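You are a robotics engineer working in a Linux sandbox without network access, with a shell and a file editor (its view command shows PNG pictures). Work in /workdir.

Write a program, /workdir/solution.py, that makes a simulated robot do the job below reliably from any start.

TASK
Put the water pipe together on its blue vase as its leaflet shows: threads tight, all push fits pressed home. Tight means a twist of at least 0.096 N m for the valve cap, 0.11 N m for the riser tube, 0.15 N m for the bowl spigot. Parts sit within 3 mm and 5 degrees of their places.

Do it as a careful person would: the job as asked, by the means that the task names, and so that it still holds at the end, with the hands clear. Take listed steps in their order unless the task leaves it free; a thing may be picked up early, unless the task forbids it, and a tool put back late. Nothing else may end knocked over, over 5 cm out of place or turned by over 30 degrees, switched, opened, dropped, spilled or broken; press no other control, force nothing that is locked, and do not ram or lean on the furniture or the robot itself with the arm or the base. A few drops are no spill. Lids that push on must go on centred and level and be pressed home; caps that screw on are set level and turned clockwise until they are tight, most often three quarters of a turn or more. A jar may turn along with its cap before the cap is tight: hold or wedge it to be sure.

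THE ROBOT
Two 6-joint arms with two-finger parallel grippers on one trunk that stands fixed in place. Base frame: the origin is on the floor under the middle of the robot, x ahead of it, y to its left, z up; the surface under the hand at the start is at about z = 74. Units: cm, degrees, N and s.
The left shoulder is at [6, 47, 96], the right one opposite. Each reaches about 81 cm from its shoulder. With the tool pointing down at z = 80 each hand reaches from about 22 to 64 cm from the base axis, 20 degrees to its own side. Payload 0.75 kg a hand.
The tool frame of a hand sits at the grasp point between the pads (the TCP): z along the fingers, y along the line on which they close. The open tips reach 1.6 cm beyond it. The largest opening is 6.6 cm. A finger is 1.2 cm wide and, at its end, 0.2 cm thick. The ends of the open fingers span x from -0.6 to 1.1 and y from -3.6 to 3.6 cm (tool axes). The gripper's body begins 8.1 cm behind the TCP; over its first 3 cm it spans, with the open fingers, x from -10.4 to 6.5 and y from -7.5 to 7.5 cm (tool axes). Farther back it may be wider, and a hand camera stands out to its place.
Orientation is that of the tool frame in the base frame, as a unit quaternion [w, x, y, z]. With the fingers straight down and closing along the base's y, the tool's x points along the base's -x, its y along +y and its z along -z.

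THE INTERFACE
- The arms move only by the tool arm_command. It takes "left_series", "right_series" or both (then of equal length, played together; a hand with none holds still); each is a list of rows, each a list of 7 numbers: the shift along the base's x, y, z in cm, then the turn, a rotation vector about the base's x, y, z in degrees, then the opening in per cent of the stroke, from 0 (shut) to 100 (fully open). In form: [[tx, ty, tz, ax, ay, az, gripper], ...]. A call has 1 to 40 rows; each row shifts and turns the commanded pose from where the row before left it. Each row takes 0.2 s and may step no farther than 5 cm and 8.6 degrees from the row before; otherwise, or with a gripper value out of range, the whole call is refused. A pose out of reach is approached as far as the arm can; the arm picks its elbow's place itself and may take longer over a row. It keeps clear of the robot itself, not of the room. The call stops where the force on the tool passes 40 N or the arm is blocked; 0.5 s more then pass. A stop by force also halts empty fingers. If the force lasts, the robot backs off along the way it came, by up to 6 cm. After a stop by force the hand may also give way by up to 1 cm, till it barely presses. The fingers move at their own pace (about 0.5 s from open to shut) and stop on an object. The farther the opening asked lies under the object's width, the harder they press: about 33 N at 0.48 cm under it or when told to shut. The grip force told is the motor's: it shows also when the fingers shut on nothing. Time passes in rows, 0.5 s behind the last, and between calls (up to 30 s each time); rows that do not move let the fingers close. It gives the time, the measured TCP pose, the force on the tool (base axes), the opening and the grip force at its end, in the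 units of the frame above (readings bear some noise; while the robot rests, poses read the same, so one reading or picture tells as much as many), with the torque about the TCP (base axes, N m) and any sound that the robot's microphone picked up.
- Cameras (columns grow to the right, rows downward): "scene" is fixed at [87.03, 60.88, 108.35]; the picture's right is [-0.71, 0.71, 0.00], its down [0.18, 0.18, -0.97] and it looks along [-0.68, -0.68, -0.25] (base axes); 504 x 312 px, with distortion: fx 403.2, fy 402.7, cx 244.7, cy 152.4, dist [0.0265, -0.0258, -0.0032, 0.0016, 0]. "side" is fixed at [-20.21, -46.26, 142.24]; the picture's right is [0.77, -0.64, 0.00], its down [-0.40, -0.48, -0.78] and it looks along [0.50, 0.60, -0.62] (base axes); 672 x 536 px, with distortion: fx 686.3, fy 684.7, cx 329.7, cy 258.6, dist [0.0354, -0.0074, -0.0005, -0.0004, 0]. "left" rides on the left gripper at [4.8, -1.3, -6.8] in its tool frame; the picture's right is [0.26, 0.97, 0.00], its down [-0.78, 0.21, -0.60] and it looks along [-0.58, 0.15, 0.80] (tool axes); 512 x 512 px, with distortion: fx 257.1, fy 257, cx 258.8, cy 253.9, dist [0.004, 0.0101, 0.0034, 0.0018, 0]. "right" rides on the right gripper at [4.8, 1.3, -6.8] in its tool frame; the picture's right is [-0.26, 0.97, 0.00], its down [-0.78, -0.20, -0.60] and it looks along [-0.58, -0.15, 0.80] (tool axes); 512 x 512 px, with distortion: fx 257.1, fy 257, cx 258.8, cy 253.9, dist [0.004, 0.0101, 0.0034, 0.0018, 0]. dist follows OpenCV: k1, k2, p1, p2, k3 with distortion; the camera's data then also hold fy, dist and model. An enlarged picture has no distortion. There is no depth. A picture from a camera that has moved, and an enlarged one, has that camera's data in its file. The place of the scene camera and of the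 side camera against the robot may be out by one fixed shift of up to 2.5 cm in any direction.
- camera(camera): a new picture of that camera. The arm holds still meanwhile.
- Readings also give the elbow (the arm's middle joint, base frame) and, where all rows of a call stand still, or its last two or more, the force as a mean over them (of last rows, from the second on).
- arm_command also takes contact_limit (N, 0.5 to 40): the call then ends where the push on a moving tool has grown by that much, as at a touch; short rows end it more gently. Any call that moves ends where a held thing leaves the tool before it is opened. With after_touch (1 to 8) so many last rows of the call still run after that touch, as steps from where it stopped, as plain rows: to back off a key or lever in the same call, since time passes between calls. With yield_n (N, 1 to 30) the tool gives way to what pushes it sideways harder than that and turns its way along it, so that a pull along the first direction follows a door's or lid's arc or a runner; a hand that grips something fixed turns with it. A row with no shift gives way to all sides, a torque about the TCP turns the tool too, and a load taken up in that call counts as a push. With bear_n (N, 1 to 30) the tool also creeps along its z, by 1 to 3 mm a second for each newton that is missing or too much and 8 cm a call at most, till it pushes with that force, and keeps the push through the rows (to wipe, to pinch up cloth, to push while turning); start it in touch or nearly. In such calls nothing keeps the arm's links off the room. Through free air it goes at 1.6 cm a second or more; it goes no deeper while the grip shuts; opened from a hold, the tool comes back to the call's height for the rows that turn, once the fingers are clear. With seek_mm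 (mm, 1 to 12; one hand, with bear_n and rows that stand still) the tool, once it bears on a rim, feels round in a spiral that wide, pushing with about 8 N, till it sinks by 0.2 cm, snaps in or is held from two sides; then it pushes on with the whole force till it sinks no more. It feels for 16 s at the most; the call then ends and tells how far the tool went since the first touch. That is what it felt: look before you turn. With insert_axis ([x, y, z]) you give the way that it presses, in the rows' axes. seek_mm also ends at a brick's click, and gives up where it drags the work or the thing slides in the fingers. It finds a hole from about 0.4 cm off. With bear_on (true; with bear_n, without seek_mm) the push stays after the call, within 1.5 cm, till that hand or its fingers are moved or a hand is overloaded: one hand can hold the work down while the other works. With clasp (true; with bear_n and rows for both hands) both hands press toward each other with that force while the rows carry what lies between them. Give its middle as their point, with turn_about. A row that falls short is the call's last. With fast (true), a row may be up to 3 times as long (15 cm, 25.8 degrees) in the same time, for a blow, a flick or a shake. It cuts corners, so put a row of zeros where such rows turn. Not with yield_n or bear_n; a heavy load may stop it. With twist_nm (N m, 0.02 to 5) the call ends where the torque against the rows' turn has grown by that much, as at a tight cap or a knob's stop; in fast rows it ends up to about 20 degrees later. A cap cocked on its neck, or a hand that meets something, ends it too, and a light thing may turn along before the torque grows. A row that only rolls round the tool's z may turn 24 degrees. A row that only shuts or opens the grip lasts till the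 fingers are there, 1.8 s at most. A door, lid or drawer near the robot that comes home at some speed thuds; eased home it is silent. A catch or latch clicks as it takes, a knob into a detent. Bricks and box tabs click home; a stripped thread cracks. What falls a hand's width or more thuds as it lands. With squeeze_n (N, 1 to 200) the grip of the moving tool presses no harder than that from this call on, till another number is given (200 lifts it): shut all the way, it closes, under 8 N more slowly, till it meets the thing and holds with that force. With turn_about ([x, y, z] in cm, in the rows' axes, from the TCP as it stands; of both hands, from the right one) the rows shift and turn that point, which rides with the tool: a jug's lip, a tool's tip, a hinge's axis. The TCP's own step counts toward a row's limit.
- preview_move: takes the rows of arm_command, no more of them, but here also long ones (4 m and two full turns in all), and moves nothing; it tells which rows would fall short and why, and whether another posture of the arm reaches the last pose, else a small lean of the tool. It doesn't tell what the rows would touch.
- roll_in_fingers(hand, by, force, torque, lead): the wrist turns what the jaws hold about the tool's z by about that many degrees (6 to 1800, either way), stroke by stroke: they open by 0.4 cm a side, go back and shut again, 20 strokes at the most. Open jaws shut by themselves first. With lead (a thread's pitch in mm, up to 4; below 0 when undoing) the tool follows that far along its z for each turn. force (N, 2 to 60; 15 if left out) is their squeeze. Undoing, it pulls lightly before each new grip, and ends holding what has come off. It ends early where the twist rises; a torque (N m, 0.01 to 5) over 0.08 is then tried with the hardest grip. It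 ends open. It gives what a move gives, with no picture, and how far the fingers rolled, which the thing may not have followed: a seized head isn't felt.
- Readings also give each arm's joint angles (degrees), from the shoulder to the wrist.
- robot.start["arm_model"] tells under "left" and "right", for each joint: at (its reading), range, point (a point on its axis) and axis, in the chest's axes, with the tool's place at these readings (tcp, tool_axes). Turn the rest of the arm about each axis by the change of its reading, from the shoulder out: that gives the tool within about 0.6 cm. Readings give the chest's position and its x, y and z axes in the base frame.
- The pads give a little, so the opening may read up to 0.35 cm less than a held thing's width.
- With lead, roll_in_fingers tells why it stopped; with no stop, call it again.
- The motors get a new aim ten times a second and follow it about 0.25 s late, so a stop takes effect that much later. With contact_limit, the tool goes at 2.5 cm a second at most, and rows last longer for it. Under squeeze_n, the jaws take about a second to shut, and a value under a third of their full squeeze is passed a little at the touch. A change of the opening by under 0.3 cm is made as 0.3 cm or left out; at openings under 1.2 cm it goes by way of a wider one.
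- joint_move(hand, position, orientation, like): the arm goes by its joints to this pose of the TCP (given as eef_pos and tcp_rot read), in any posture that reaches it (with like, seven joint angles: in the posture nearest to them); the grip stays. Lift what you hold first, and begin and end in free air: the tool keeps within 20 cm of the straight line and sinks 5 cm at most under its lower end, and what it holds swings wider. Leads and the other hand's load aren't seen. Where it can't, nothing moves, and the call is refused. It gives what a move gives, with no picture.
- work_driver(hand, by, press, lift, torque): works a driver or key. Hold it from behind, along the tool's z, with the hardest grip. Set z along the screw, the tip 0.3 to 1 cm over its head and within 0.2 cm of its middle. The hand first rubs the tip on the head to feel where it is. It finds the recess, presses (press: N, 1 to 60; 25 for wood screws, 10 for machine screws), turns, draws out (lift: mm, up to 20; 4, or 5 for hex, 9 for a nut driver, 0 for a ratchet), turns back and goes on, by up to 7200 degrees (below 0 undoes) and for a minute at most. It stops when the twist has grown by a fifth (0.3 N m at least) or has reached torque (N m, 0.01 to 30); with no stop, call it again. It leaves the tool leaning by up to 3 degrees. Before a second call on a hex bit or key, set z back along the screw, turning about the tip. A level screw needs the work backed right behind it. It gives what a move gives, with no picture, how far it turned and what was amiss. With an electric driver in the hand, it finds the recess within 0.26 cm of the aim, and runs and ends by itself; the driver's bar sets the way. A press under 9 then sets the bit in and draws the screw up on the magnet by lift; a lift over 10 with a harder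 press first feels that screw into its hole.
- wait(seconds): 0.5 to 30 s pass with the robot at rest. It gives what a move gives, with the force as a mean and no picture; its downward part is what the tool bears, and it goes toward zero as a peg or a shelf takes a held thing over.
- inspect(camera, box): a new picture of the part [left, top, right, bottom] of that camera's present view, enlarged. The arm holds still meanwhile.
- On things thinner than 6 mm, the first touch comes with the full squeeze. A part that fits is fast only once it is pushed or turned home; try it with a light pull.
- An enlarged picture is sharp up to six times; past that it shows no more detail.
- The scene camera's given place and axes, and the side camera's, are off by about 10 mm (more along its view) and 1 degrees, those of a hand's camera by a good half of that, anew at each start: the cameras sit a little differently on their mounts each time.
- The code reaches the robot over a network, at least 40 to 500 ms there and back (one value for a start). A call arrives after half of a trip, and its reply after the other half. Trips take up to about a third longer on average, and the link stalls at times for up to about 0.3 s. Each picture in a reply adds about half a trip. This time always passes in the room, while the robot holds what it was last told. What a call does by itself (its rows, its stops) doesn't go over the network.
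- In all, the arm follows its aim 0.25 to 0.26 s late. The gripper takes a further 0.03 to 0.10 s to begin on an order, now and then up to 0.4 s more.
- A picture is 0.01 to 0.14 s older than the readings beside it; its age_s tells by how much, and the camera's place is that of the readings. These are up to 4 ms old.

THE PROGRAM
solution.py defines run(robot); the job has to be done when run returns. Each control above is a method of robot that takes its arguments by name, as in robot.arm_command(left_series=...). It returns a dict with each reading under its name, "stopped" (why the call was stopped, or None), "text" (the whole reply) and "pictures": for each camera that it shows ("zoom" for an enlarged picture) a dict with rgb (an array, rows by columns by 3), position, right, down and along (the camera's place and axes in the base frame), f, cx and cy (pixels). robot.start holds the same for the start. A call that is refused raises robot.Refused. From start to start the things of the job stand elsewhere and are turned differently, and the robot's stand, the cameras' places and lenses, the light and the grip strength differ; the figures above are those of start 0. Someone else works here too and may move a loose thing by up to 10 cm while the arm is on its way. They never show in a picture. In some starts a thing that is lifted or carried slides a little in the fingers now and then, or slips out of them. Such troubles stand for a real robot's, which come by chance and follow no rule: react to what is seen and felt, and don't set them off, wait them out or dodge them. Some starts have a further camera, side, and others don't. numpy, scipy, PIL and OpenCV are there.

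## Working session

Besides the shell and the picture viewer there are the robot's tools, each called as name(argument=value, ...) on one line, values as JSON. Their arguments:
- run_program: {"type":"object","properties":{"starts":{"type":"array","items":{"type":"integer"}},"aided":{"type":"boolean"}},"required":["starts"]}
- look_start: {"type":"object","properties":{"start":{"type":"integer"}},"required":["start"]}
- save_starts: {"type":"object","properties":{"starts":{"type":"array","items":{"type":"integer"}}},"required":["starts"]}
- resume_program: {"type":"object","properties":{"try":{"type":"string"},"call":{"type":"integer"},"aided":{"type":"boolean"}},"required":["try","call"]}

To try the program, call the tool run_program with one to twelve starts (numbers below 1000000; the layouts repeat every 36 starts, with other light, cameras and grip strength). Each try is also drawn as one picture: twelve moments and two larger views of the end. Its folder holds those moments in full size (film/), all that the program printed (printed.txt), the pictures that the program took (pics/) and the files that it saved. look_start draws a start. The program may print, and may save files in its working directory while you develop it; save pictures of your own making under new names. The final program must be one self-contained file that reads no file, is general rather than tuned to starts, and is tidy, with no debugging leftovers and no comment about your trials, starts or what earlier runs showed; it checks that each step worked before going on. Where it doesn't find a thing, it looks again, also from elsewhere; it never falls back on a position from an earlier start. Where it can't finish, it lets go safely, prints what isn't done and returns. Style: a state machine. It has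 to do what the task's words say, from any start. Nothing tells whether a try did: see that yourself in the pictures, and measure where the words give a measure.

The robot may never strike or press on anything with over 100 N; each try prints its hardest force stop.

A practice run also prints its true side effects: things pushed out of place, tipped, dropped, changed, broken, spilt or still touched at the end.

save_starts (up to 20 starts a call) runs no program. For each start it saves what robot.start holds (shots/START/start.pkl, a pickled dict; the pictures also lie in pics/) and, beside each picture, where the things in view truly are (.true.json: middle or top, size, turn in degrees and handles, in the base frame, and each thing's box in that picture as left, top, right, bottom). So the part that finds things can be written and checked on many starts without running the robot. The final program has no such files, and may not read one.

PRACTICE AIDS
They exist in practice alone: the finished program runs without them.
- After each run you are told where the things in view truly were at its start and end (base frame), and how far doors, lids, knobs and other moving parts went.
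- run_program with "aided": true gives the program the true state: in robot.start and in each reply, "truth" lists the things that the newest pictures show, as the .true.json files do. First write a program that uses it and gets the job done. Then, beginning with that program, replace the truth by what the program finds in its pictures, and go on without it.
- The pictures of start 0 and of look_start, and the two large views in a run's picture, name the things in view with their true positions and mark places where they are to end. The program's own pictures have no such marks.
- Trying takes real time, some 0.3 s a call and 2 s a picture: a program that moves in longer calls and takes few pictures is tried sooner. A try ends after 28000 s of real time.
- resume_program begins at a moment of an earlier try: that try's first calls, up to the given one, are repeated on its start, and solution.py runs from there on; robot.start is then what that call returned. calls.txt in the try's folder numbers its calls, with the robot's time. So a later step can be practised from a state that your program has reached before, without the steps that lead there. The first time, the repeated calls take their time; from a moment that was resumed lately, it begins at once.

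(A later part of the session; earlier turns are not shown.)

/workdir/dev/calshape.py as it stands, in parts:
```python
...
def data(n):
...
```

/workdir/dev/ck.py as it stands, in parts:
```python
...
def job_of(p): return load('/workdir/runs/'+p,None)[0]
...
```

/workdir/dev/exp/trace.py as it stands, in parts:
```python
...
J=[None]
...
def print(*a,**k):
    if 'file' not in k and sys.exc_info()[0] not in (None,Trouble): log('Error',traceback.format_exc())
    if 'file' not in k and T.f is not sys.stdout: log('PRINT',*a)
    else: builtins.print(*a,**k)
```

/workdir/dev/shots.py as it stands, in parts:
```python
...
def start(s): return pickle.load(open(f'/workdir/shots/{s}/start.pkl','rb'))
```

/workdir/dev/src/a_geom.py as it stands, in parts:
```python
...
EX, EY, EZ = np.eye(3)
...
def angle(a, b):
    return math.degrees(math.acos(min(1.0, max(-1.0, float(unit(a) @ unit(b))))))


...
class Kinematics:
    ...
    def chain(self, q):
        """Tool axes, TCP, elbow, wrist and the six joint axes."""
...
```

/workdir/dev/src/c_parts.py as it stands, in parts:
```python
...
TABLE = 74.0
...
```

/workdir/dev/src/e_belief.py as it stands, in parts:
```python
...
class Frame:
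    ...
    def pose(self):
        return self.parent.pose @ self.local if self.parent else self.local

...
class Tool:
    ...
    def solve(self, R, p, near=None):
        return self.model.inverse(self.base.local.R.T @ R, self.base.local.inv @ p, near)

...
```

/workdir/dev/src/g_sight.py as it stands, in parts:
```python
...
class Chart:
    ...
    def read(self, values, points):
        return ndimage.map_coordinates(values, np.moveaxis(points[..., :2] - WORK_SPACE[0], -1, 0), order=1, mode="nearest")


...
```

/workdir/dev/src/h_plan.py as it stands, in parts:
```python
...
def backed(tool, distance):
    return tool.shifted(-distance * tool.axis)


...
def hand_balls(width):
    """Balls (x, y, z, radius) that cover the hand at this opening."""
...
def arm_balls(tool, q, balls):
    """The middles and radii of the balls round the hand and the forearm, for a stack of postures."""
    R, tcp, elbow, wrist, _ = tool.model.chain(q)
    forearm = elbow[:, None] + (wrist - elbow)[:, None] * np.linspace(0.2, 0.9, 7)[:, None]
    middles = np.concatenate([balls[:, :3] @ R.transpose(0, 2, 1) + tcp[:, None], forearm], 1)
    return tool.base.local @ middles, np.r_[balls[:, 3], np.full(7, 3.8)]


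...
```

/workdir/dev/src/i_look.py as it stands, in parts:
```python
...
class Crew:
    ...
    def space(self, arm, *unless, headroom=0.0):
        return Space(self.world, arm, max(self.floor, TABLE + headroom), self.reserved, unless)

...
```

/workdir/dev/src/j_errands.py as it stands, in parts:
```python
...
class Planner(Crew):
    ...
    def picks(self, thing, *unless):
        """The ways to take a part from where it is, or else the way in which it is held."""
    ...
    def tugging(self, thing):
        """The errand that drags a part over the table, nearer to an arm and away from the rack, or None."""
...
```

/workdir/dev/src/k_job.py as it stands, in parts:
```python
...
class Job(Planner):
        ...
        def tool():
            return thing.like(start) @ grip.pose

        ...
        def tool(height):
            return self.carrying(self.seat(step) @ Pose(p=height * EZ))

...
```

```bash
cd /workdir/dev; sed -n 200,381p src/h_plan.py; cat tv.py wh.py
```

```text
        distance, nearest = cKDTree(theirs.reshape(-1, 3)).query(points, 3)
        return (distance - sizes[nearest % len(sizes)] - radii[:, None]).min((1, 2))

    def strain(self, q, room):
        """What a posture costs for being near a joint's limit, a straight wrist or a straight arm."""
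        cost = 10 / (abs(room) + 1.5) + 4 * np.exp(-(q[:, 4] / 14) ** 2) + (q[:, 3] / 80) ** 2 + (q[:, 5] / 160) ** 4
        straight = 10 * np.exp((math.degrees(self.tool.model.crank) + 10 - q[:, 2]) / 14)
        return np.where(room > 0, cost + straight, np.inf)

    def rate(self, tools, opening, rise, shut=None):
        """What it costs to work at each of these tool poses, to back away from it and to rise from it."""
        balls = hand_balls(round(opening, 1))
        if shut:
            closed = hand_balls(round(shut, 1))
            balls = np.vstack([balls, closed[abs(closed[:, 2] + 3) < 2]])
        R, p = np.array([tool.R for tool in tools]), np.array([tool.p for tool in tools])
        there = self.tool.solve(R, p)
        solved = [there] + [self.tool.solve(R, p + shift, there[0]) for shift in (-2 * R[..., 2], -5 * R[..., 2], rise * EZ)]
        cost = np.max([self.strain(q, room) for q, room in solved], 0)
        for failed in self.arm.failures:
            cost += 4 * np.exp(-norm(p - failed.p, axis=1) / 3 - norm(R - failed.R, axis=(1, 2)) ** 2)
        gap = np.full(len(tools), 1.8)
        for q, _ in solved:
            some = np.isfinite(cost) & (gap > 0.08)
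            gap[some] = np.minimum(gap[some], self.gaps(q[some], balls))
        return np.where(gap > 0.08, cost + 1.2 / np.maximum(gap, 0.08), np.inf)

    def route(self, goal, margin):
        """Postures that lead to the goal and, away from their ends, keep a margin to everything; or None."""
        start, balls, random = self.tool.q, self.balls(), np.random.default_rng(int(10 * margin))
        nodes = [start, goal]
        for q in (start, goal):
            pose = self.tool.at(q)
            aside = random.uniform([-9, -9, 0], [9, 9, 22], (8 if margin > 1.9 else 24, 3))
            for shift in (4 * EZ, 9 * EZ, 15 * EZ, -6 * pose.axis, -12 * pose.axis, *aside):
                raised, room = self.tool.solve(pose.R, pose.p + shift, q)
                nodes += [raised] * int(room > 0)
        for share, back, bend in random.uniform([-0.2, 5, -10], [1.2, 50, 35], (30, 3)):
            between = start + (goal - start) * np.clip(share + random.normal(0, 0.2, 6), 0, 1)
            nodes.append(np.clip(between + [0, -back, bend, 0, (back - bend) / 2, 0], *(self.tool.model.limits + [6, -6]).T))
        nodes = np.array(nodes)
        nodes = nodes[np.r_[True, True, self.gaps(nodes[2:], balls) > 0]]
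        ends = np.minimum(self.gaps(nodes[:2], balls), self.apart(nodes[:2], balls) - 1)
        tips = self.tool.model.chain(nodes[:2])[1]

        def clear(a, b):
            q = np.linspace(a, b, int(abs(b - a) @ [1.0, 1.0, 0.8, 0.3, 0.4, 0.2] / (margin + 0.5)) + 3)
            need = (ends - 0.25 + 0.07 * margin * norm(self.tool.model.chain(q)[1][:, None] - tips, axis=-1)).min(1)
            return (np.minimum(self.gaps(q, balls), self.apart(q, balls) - 1) >= np.minimum(need, margin)).all()

        lengths = norm((nodes[:, None] - nodes) * [1, 1, 1, 0.6, 0.6, 0.4], axis=-1) + 6
        tried = set()
        while True:
            before = dijkstra(lengths, indices=0, return_predecessors=True)[1]
            if before[1] < 0:
                return None
            path = [1]
            while path[0]:
                path.insert(0, before[path[0]])
            for edge in set(zip(path, path[1:])) - tried:
                tried.add(edge)
                lengths[edge] *= clear(*nodes[list(edge)])
            if all(lengths[edge] for edge in zip(path, path[1:])):
                return nodes[path[1:]]

    def viewpoint(self, points, distances, slopes, worth):
        """The posture from which the camera best sees these points; worth(sight, distance) rates a line of sight."""
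        target, gaze = points.mean(0), swing([-0.2, 0, 1], EZ)
        lines = list(itertools.product(range(0, 360, 15), slopes))
        R = np.array([tool_axes(azimuth, 90 - slope) for azimuth, slope in lines])
        line, roll, distance = np.array(list(itertools.product(range(len(lines)), range(5), distances))).T
        sight = R[line, :, 2]
        R = R[line] @ turns(2, np.radians(60.0 * (roll - 2))) @ gaze
        eyes = target - sight * distance[:, None]
        q, room = self.tool.solve(R, eyes - R @ self.tool.mount.p)
        cost = 0.5 * self.strain(q, room - 2) + norm(q - self.tool.q, axis=1) / 150 - worth(sight, distance)
        other, balls = self.arm.other, self.balls()
        screens = [(shape, other.tool.pose) for shape in (HAND, *fingers(round(other.width, 2)))]
        screens += [(thing.shape, thing.pose) for thing in self.world.known()]

        @functools.lru_cache(None)
        def hidden_share(k):
            eye = Pose(p=eyes[line == k][0]).inv
            near = [(shape, eye @ pose) for shape, pose in screens if in_line(
                SHAPES["white seal"], eye @ Pose(p=target), shape, eye @ pose)]
            return hidden(eye @ points, near).mean()

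        best = np.inf, None
        for i in np.argsort(cost):
            if cost[i] >= best[0] - 1.0:
                break
            total = cost[i] + 5 * hidden_share(line[i])
            if total < best[0] and self.apart(q[[i]], balls)[0] > 3 and self.gaps(q[[i]], balls)[0] > 2.2:
                best = total, q[i]
        return best[1]

    def ways(self, choice, poses, rise, balance=None):
        """For each grip of a choice that will do, the best of these poses of a part at which to take it or to let it go.

        A heavy part pivots in the fingers if its point of balance lies far to the side of the line on which they close.
        """
        found, up = [], np.array([pose.R[2] for pose in poses])
        for grip in choice:
            lean = up @ grip.pose.R
            askew = abs(lean[:, 1]) - abs(grip.pose.R[2, 1])
            some = np.flatnonzero((lean[:, 2] < 0.25) & (askew < 0.75))
            if len(some):
                cost = self.rate([poses[i] @ grip.pose for i in some], grip.opening, rise, grip.width) + grip.rank / 2
                tilt = np.degrees(np.arccos(np.minimum(-lean[some, 2], 1)))
                cost += tilt / 30 + np.maximum(tilt - 66, 0) / 6 + 5 * abs(askew[some])
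                if balance is not None:
                    cost += (up[some] @ cross(balance - grip.pose @ PINCH, grip.pose.R[:, 1]) / 2) ** 6
                found.append(Way(cost.min(), self.arm, grip, poses[some[cost.argmin()]]))
        return sorted((way for way in found if way.cost < np.inf), key=first)

    def nips(self, thing):
        """The ways to get any bit of a part between the fingertips, if only well enough to drag it; a cone is not squeezed."""
        spots = [(x, 0, z) for x, z, *_ in HOLDS[thing.name]] + [z * EZ for z in np.arange(0.7, thing.shape.height, 1.4)]
        ahead, found = heading(thing.middle - self.tool.model.shoulder), []
        axes = [tool_axes(ahead + aside, tilt, roll) for aside in range(-56, 57, 8)
                for tilt in (0, 12, 24, *range(34, 63, 4)) for roll in range(-90, 91, 15)]
        for spot in np.maximum(thing.pose @ np.array(spots), [-np.inf, -np.inf, TABLE + 0.65]):
            tools = [Pose(R, spot - R @ (PINCH + 0.1 * EZ)) for R in axes]
            for opening in (2.8, 4.4, Arm.STROKE):
                costs = self.rate(tools, opening, 1.0)
                for i in np.argsort(costs)[:min(60, np.isfinite(costs).sum())]:
                    square, width = bite(*thing.shape.surface(0.15), thing.pose.inv @ tools[i])
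                    grip = Grip(thing.pose.inv @ tools[i], 0.0, opening, width * (thing.name == "collar"))
                    if square > 0.4:
                        found.append(Way(costs[i] + 25 * (1 - square) + 4 * abs(tools[i].R[2, 1]), self.arm, grip, thing.pose))
        return found


Way = collections.namedtuple("Way", "cost arm grip pose")


class Errand:
    """An arm takes a part at one pose and brings it to another, where the other arm's errand may begin."""

    def __init__(self, thing, pick, put, onward=None):
        self.thing, self.arm, self.grip, self.start, self.goal = thing, pick.arm, pick.grip, pick.pose, put.pose
        self.onward, self.cost = onward, pick.cost + put.cost + (onward.cost + 2 if onward else 0)


def hands_gap(one, other):
    """The room between two hands as they come to these grips and close, less an allowance that grows toward the wrists."""
    balls = [np.vstack([hand_balls(grip.width), hand_balls(grip.opening), hand_balls(grip.opening) - [0, 0, 2, 0]])
             for grip in (one, other)]
    sizes = [each[:, 3] + 0.08 * (TIP - each[:, 2]) for each in balls]
    return (cdist(one.pose @ balls[0][:, :3], other.pose @ balls[1][:, :3]) - sizes[0][:, None] - sizes[1]).min()


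@functools.lru_cache(4000)
def spin_between(name, giver, taker):
    """The turn of a part about its axis that leaves most room between two hands with these grips, or None."""
    gap, spin = max(((hands_gap(giver, taker.at(spin)), spin) for spin in SPINS[::3 if SHAPES[name].round else 24]), key=first)
    return spin if gap > 0.25 else None


def meeting(thing, spaces, pick, put):
    """The errand in which one hand passes a part to the other in free air, or None."""
    spin = spin_between(thing.name, pick.grip, put.grip)
    if spin is None:
        return None
    tools = {pick.arm: pick.grip.pose, put.arm: spin @ put.grip.pose}
    facing = swing(tools[pick.arm].axis - tools[put.arm].axis, put.arm.model.shoulder - pick.arm.model.shoulder)
    R = np.array([rot([pitch, 0, yaw]) @ rot(EY * roll) @ facing
                  for pitch, yaw, roll in itertools.product((-20, 0, 20), (-25, 0, 25), range(0, 360, 20))])
    spots = np.array(list(itertools.product((27, 35, 43), (-20, -10, 0, 10, 20), (TABLE + 12, TABLE + 20))), float)
    R, spots = np.tile(R, (len(spots), 1, 1)), np.repeat(spots, len(R), 0)
    p, cost, postures = spots - R @ thing.pivot, (spots[:, 2] - TABLE) / 12, {}
    for arm, tool in tools.items():
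        postures[arm], room = arm.tool.solve(R @ tool.R, p + R @ tool.p)
        cost = cost + spaces[arm].strain(postures[arm], room - 6)
    for i in np.argsort(cost)[:min(60, (cost < 12).sum())]:
        poses = Pose(R[i], p[i]), Pose(R[i], p[i]) @ spin
        if spaces[pick.arm].tree.query(cloud(thing.name, poses[0]), distance_upper_bound=3)[0].min() > 3:
            give, take = (Way(spaces[way.arm].rate([pose @ way.grip.pose], way.grip.opening, 0)[0] / 2, way.arm, way.grip, pose)
                          for way, pose in zip((pick, put), poses))
            if give.cost + take.cost < cost[i] / 2 + 1.5:
                return Errand(thing, pick, give, Errand(thing, take, put))
    return None
"""tv.py run/ck ...: top views"""
from upto import *
def ck(run,n):
    f=[f for f in sorted(glob.glob(f'/workdir/runs/{run}/ck_*'),key=os.path.getmtime) if int(f.split('ck_')[1][:4])<=n][-1]
    j=job_of(f[14:]); j.robot=R(); dry.JJ=J[0]=j; return j
if __name__=='__main__':
    ims=[]
    for a in sys.argv[1:]:
        j=ck(a.split(':')[0],int(a.split(':')[1])); im=top(j,k=6)
        for p in j.chart.spots[j.chart.clutter()]: cv2.circle(im,(int((55-p[1])*6),int((85-p[0])*6)),1,(200,0,200),-1)
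        ims.append(im)
    ims+=[0*im]*(len(ims)%2); cv2.imwrite('/tmp/t.png',np.vstack([np.hstack(ims[i:i+2]) for i in range(0,len(ims),2)]))
def pics(run):
    import settle; return {c:f[:-4]+'png' for c,f in settle.pics(f'/workdir/runs/{run}/')[1].items()}
def crops(run,pt,r,lo,hi,n=6,size=220):
    out=[]
    for c,f in pics(run).items():
        if lo<=c<=hi:
            p=json.load(open(f[:-4]+'.json')); A=np.array([p['right'],p['down'],p['along']]); x=A@(np.array(pt)-p['position'])
            if x[2]<3: continue
            uv=p['f']*x[:2]/x[2]+[p['cx'],p['cy']]; k=size/(2*r*p['f']/x[2]); im=cv2.imread(f)
            if (uv>20).all() and (uv<np.array(im.shape[1::-1])-20).all():
                im=cv2.warpAffine(im,np.array([[k,0,size/2-k*uv[0]],[0,k,size/2-k*uv[1]]]),(size,size))[::-1,::-1].copy(); cv2.putText(im,str(c),(3,14),0,.5,(0,255,255),1); out.append(im)
    print(len(out),'views'); out=out[::max(1,len(out)//n)][:n]
    return np.hstack(out+[np.zeros((size,size,3),np.uint8)]*(n-len(out)))
"""wh.py run x y z lo hi [radius]: crops of the pictures that show a point -> /tmp/t.png"""
import sys,json,numpy as np,cv2
from settle import pics
d=f'/workdir/runs/{sys.argv[1]}/'; p=np.array(sys.argv[2:5],float); lo,hi=map(int,sys.argv[5:7]); r=float(sys.argv[7]) if len(sys.argv)>7 else 6
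calls,P=pics(d); ims=[]
for n,f in P.items():
    if not lo<=n<=hi: continue
    c=json.load(open(f)); v=p-c['position']; z=v@c['along']
    if z<2: continue
    u,w=c['cx']+c['f']*(v@c['right'])/z,c['cy']+c['f']*(v@c['down'])/z; im=cv2.imread(f[:-4]+'png')
    if not(0<u<im.shape[1] and 0<w<im.shape[0]): continue
    k=100/(c['f']*r/z); o=cv2.warpAffine(im,np.array([[-k,0,100+k*u],[0,-k,100+k*w]]),(200,200),flags=cv2.INTER_CUBIC)
    cv2.putText(o,f"{n} {f.split('/')[-1][:4]} d{np.linalg.norm(v):.0f}",(2,12),0,.42,(0,255,255),1); ims.append(o)
print(len(ims)); ims=[ims[i] for i in np.unique(np.linspace(0,len(ims)-1,min(len(ims),18)).round().astype(int))]
ims+=[np.zeros_like(ims[0])]*(-len(ims)%6); cv2.imwrite('/tmp/t.png',np.vstack([np.hstack(ims[i:i+6]) for i in range(0,len(ims),6)]))
```

```bash
cd /workdir/dev; python3 tv.py 045_start168:307 045_start168:791 2>&1 | tail -3; python3 - <<'E'
import cv2,numpy as np
a=cv2.imread('/tmp/t.png')
d='/workdir/runs/045_start168/film/'
ims=[cv2.imread(d+f) for f in ('00_0s.png','05_590s.png','06_984s.png','11_2773s.png')]
print(a.shape,ims[0].shape)
h,w=ims[0].shape[:2]
cr=[cv2.resize(i[int(.18*h):int(.58*h),int(.2*w):int(.6*w)],(a.shape[1]//2,a.shape[1]//2*5//8),interpolation=cv2.INTER_CUBIC) for i in ims]
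cv2.imwrite('/tmp/t.png',np.vstack([a,np.hstack(cr[:2]),np.hstack(cr[2:])]))
E
grep -h "leant\|hardest press" ../runs/04[45]_start*/log.txt | grep -v "^8[0-9][0-9]\|^9[0-9][0-9]\|^1[0-9][0-9][0-9]" | cut -c1-200 | head; grep -l "leant" ../runs/04*/log.txt
```

```text
(420, 1320, 3) (400, 640, 3)
795    . arm_ r 8  [59.59 -5.58 79.42] F [-6.9 -5.2  6. ] Mz -0.1 w 5.07 0.1  {'the right forearm leant on something, up to 11 N': ''} miss [ 3.   6.  18.8]
796    . arm_ r 6  [59.85 -5.51 79.51] F [-7.  -6.6  9.5] Mz -0.14 w 5.07 0.0  {'the right forearm leant on something, up to 21 N': ''} miss [ 5.6  6.6 19.8]
797    . arm_ r 7  [59.59 -5.58 79.16] F [-6.6 -5.3 13.8] Mz -0.24 w 5.07 0.1  {'the right forearm leant on something, up to 30 N': ''} miss [ 2.9  5.9 16.1]
798    . arm_ r 5  [59.84 -5.53 79.39] F [2.6 0.9 0.8] Mz 0.02 w 5.07 0.1 stopped in row 4 (right hand): the arm was blocked (forearm on something outside); the commanded pose is now the measured one 
799    . arm_ r 1  [59.77 -5.51 79.37] F [ 1.3  0.8 -0.8] Mz -0.03 w 5.87 0.2  {'hardest press of base, trunk or arm so far': '42 N'}
../runs/045_start168/log.txt
```

View /tmp/t.png

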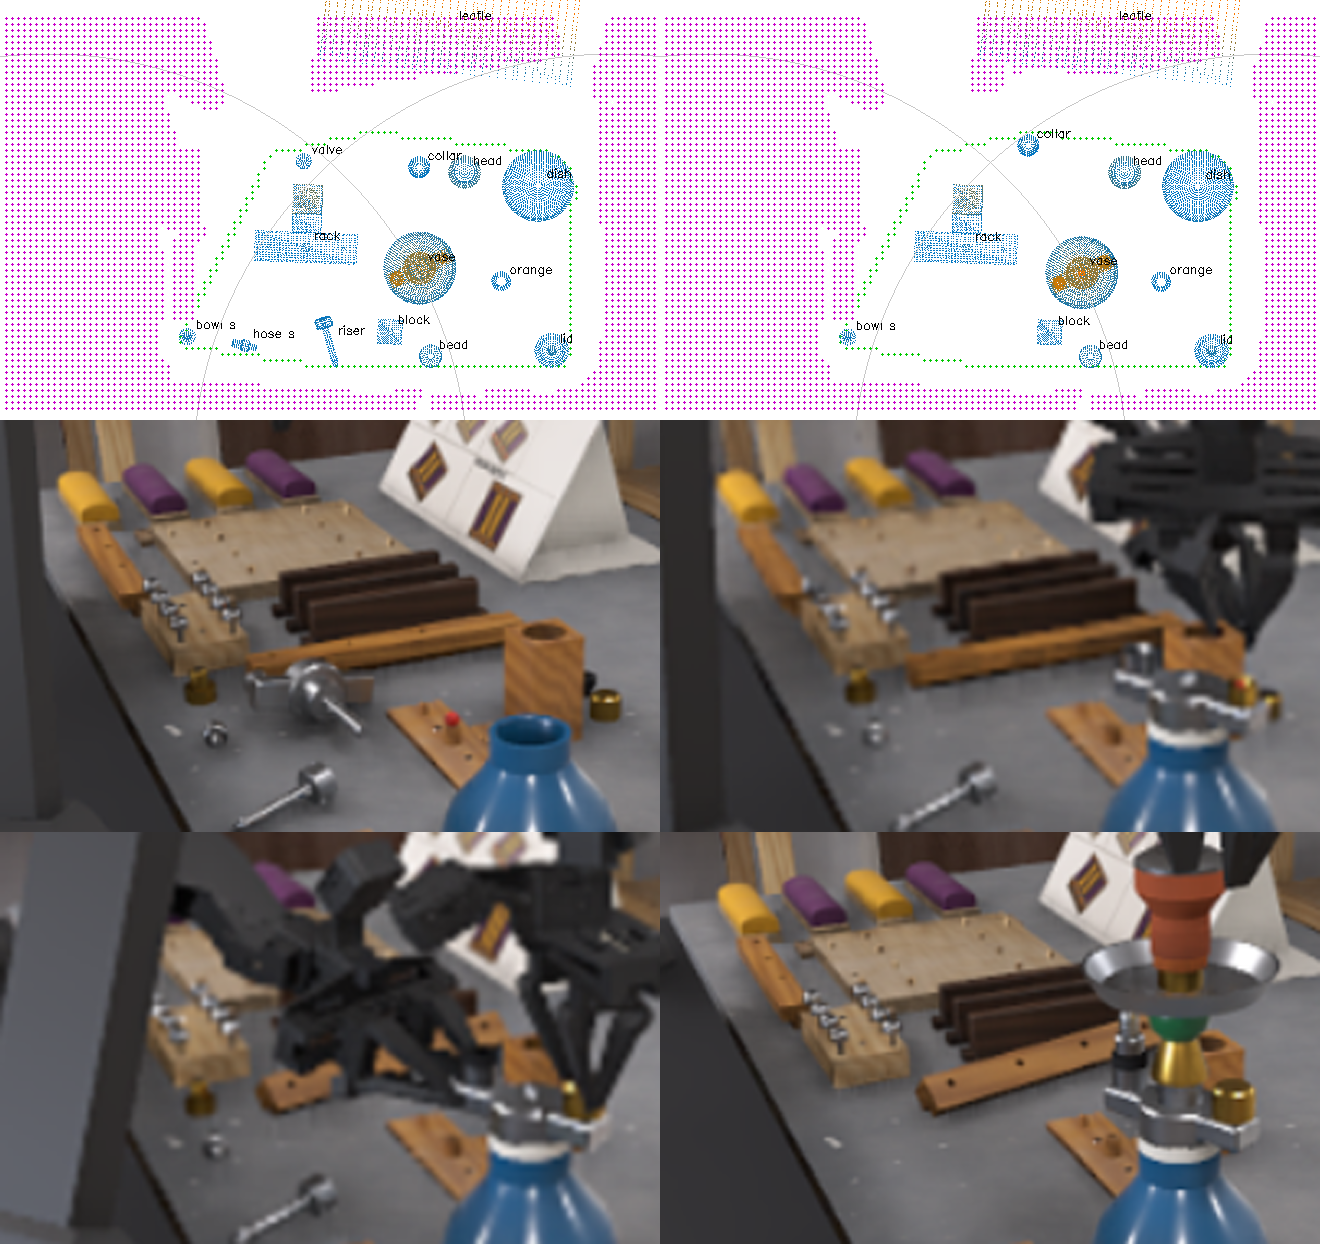

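```bash
cd /workdir/dev; cat > q_tmp.py <<'E'
from tv import *
P=builtins.print
j=job_of('045_start168/ck_0307_take.pkl'); j.robot=R(); dry.JJ=J[0]=j
e=j.errand; arm=e.arm; tool=e.start@e.grip.pose; sp=j.space(arm,e.thing)
def low(tool,op):
    q=arm.tool.solve(tool.R,tool.p)[0]; pts,r=arm_balls(arm.tool,q[None],hand_balls(round(op,1))); pts=pts[0]
    d=j.chart.read(sp.clutter,pts); g=np.hypot(d,np.maximum(pts[:,2]-TABLE-5,0))-r; i=g.argmin()
    return pts[i].round(1),r[i],g[i].round(1),'bottom',(pts[i,2]-r[i]-TABLE).round(1)
P('chosen',low(tool,e.grip.opening))
ps=sorted(j.picks(e.thing),key=first)
for w in ps[:12]:
    arm=w.arm; t=w.pose@w.grip.pose; P(arm.hand,round(w.cost,1),'tilt',round(angle(t.axis,-EZ)),'x',t.R[:,0].round(1),low(t,w.grip.opening))
t=j.tugging(e.thing); 
if t: arm=t.arm; P('tug',t.arm.hand,t.cost,t.goal.p,low(t.start@t.grip.pose,t.grip.opening))
j=job_of('045_start168/ck_0791_take.pkl'); j.robot=R(); dry.JJ=J[0]=j
e=j.errand; arm=e.arm; tool=e.start@e.grip.pose; sp=j.space(arm,e.thing)
for back in (5,2.2,0):
    t=backed(tool,back); q=arm.tool.solve(t.R,t.p)[0]; pts,r=arm_balls(arm.tool,q[None],hand_balls(5.1)); d,k=sp.tree.query(pts[0]); i=(d-r).argmin()
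    ch=arm.model.chain(q)
    P(back,i-len(r),pts[0,i].round(1),r[i],(d-r)[i].round(2),sp.tree.data[k[i]].round(1),'elbow',ch[2],'wrist',ch[3],q.round())
E
python3 q_tmp.py; sed -n '/^class Kinematics/,$p' src/a_geom.py | head -70; grep -n "leant" -r ../runs/045_start168/calls.txt | cut -c1-300 | head -3
```

```text
chosen (array([57.8, 19.9, 78. ]), np.float64(3.2), np.float64(-1.1), 'bottom', np.float64(0.8))
left 12.8 tilt 48 x [ 0.  -0.7  0.7] (array([57.8, 19.9, 78. ]), np.float64(3.2), np.float64(-1.1), 'bottom', np.float64(0.8))
left 13.5 tilt 54 x [ 0.   0.6 -0.8] (array([58.4, 18.1, 85.8]), np.float64(4.0), np.float64(3.8), 'bottom', np.float64(7.8))
left 15.7 tilt 48 x [ 0.   0.7 -0.7] (array([64.5, 12. , 81.3]), np.float64(2.0), np.float64(5.4), 'bottom', np.float64(5.3))
left 15.8 tilt 48 x [ 0.  -0.7  0.7] (array([58.4, 19.9, 78. ]), np.float64(3.2), np.float64(-1.1), 'bottom', np.float64(0.8))
left 16.0 tilt 42 x [-0.  -0.7  0.7] (array([57.9, 19.5, 79.6]), np.float64(3.2), np.float64(-0.7), 'bottom', np.float64(2.4))
tug left 22.63938898819416 [55.79 13.08 74.01] (array([53. , 12.6, 81.8]), np.float64(2.0), np.float64(7.8), 'bottom', np.float64(5.8))
5 -11 [ 45.6 -14.9  84.6] 3.2 0.23 [ 42.2 -15.2  84.7] elbow [ 28.02 -30.49 109.36] wrist [ 49.23 -14.58  95.33] [  37.   53.   65.   -6.   28. -169.]
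2.2 -3 [ 41.7 -18.8  97.9] 3.8 0.52 [ 39.6 -15.6  96. ] elbow [ 29.07 -29.8  106.4 ] wrist [ 50.58 -13.74  93.04] [  37.   59.   58.   -6.   29. -170.]
0 -3 [ 42.7 -18.2  95.8] 3.8 0.21 [ 39.8 -15.5  95.7] elbow [ 29.77 -29.34 103.72] wrist [ 51.65 -13.08  91.23] [  37.   64.   51.   -5.   31. -171.]
class Kinematics:
    """One arm: waist, shoulder, elbow and a three-joint wrist. Takes single postures or stacks."""

    MOVING = [0, 1, 3, 4, 5, 6]

    def __init__(self, start, hand):
        model = start["arm_model"][hand]
        chest = np.array(start["chest position"])
        point = np.array(model["point"]) + chest
        self.side = float(np.sign(model["axis"][0][2]))
        self.limits = np.array(model["range"])[self.MOVING]
        self.shoulder = point[1]
        upper = point[3] - point[1]
        self.upper = norm(upper)
        self.fore = norm(point[5] - point[3])
        self.hand = norm(np.array(model["tcp"]) + chest - point[5])
        out = upper @ level(self.side * model["at"][0])
        self.crank = math.atan2(out, upper[2]) - math.radians(model["at"][1])
        self.signs = np.array([self.side, 1, 1, self.side, 1, self.side])

    def chain(self, q):
        """Tool axes, TCP, elbow, wrist and the six joint axes."""
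        a = np.moveaxis(np.radians(q) * self.signs, -1, 0)
        waist = turns(2, a[0])
        fore = waist @ turns(1, a[1] + a[2])
        rolled = fore @ turns(2, a[3])
        R = rolled @ turns(1, a[4]) @ turns(2, a[5])
        elbow = self.shoulder + self.upper * (waist @ turns(1, a[1] + self.crank))[..., 2]
        wrist = elbow + self.fore * fore[..., 2]
        axes = np.stack([waist[..., 2], waist[..., 1], waist[..., 1], fore[..., 2], rolled[..., 1], R[..., 2]], -2)
        return R, wrist + self.hand * R[..., 2], elbow, wrist, axes * self.signs[:, None]

    def forward(self, q):
        return Pose(*self.chain(q)[:2])

    def jacobian(self, q, point=None):
        """Shift of a point on the tool (cm) and the tool's turn (degrees) for each degree of each joint."""
        _, tcp, elbow, wrist, axes = self.chain(q)
        on = np.array([self.shoulder, self.shoulder, elbow, wrist, wrist, wrist])
        return np.vstack([np.radians(cross(axes, (tcp if point is None else point) - on)).T, axes.T])

    def weights(self, q):
        """About the torque (N m) that the arm's own weight puts on each joint."""
        R, tcp, elbow, wrist, axes = self.chain(q)
        middles = np.array([(self.shoulder + elbow) / 2, (elbow + wrist) / 2, tcp + R @ [-1.2, 0, -12]])
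        masses = np.array([[0.8, 0.7, 0.9]] * 2 + [[0, 0.7, 0.9]] + [[0, 0, 0.9]] * 3)
        on = np.array([self.shoulder, self.shoulder, elbow, wrist, wrist, wrist])
        return 0.098 * (cross(masses @ middles - masses.sum(1)[:, None] * on, -EZ) * axes).sum(1)

    def refined(self, q, doubt, pose, precision):
        """Joint angles known to within doubt, sharpened by a reading of the tool's pose (cm, degrees)."""
        weight = np.repeat(precision, 3) ** -2.0
        J = self.jacobian(q)
        miss = difference(pose, self.forward(q), np.zeros(3))
        return q + np.linalg.solve(J.T * weight @ J + np.eye(6) / doubt ** 2, J.T @ (weight * miss))

    def inverse(self, R, p, near=None):
        """Joint angles, and the room (degrees) left to the nearest limit; below 0 it is out of reach."""
        w = p - self.hand * R[..., 2] - self.shoulder
        out, far = np.hypot(w[..., 0], w[..., 1]), norm(w, axis=-1)
        bend = np.arccos(np.clip((far ** 2 - self.upper ** 2 - self.fore ** 2) / (2 * self.upper * self.fore), -1, 1))
        lean = np.arctan2(out, w[..., 2]) - np.arctan2(self.fore * np.sin(bend), self.upper + self.fore * np.cos(bend))
        waist = np.arctan2(w[..., 1], w[..., 0])
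        M = np.swapaxes(turns(2, waist) @ turns(1, lean + bend), -1, -2) @ R
        roll = np.arctan2(M[..., 1, 2], M[..., 0, 2])
        pitch = np.arccos(np.clip(M[..., 2, 2], -1, 1))
        spin = np.arctan2(M[..., 1, 0] - M[..., 0, 1], M[..., 0, 0] + M[..., 1, 1]) - roll
        q = wrap(np.degrees(np.stack([waist, lean - self.crank, bend + self.crank, roll, pitch, spin], -1)) * self.signs)
        flipped = wrap(q * [1, 1, 1, 1, -1, 1] + [0, 0, 0, 180, 0, 180])
        aim = 0.0 if near is None else np.asarray(near)[..., 3]
```

```bash
cd /workdir/dev; ls; wc -l src/*; cat mk.sh; cat d36
```

```text
armerr.pkl
armerr.py
armfit.py
calfinger.py
calgen.py
calrack.py
calshape.py
ck.py
d36
dry.py
dry36.py
ed.py
exp
fake.py
fingerposes.pkl
from.sh
lg
lib.py
memlog
mk.sh
mont.py
mv.py
ov
q_tmp.py
rackviews.pkl
rg
settle.py
shapes.pkl
shots.py
sm
src
sv.py
t_ekf.py
t_plan.py
t_scan.py
tv.py
upto.py
vl.py
wh.py
why.py
   202 src/a_geom.py
   181 src/b_shapes.py
   108 src/c_parts.py
   273 src/d_vision.py
   169 src/e_belief.py
   157 src/f_arm.py
   353 src/g_sight.py
   381 src/h_plan.py
   246 src/i_look.py
   233 src/j_errands.py
   565 src/k_job.py
  2868 total
#!/bin/bash
# mk.sh [exp]: build solution.py from src (+ tracing and an experiment)
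cd /workdir/dev
if [ -z "$1" ]; then cat src/*.py > ../solution.py; else cat src/*.py exp/trace.py exp/$1.py > ../solution.py; fi
python3 -m py_compile ../solution.py && wc -l ../solution.py
#!/bin/bash
# d36 [starts]: dry runs, two at a time
cd /workdir/dev; echo ${@:-$(seq 0 35)} | xargs -n 3 -P 2 python3 dry36.py > /tmp/a.txt 2>&1; sort -n /tmp/a.txt | cut -c1-230
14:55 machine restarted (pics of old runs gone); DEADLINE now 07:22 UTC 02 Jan
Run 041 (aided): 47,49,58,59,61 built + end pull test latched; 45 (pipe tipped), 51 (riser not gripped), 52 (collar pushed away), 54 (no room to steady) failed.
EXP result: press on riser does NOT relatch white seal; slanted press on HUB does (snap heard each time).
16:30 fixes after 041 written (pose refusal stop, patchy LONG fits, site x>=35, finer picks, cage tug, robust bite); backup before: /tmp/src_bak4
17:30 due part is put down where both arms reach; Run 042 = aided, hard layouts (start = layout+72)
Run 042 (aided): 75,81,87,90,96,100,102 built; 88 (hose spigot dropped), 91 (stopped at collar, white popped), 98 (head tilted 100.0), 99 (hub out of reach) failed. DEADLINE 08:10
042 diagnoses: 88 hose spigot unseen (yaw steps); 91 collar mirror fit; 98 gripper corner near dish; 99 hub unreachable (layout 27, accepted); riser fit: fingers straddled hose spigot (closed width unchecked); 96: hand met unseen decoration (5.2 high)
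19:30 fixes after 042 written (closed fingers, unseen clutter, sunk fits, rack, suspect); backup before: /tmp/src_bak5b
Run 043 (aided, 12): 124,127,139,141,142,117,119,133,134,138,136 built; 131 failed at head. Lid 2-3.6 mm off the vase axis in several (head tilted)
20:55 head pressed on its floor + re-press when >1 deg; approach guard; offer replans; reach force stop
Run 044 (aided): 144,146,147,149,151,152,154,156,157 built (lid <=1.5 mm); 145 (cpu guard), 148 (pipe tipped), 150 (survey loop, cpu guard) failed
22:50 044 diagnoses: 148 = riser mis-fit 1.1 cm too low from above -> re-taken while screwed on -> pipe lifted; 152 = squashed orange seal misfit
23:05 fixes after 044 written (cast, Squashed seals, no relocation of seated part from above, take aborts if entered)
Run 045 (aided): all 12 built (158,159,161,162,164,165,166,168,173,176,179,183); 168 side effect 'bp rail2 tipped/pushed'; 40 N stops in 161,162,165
```

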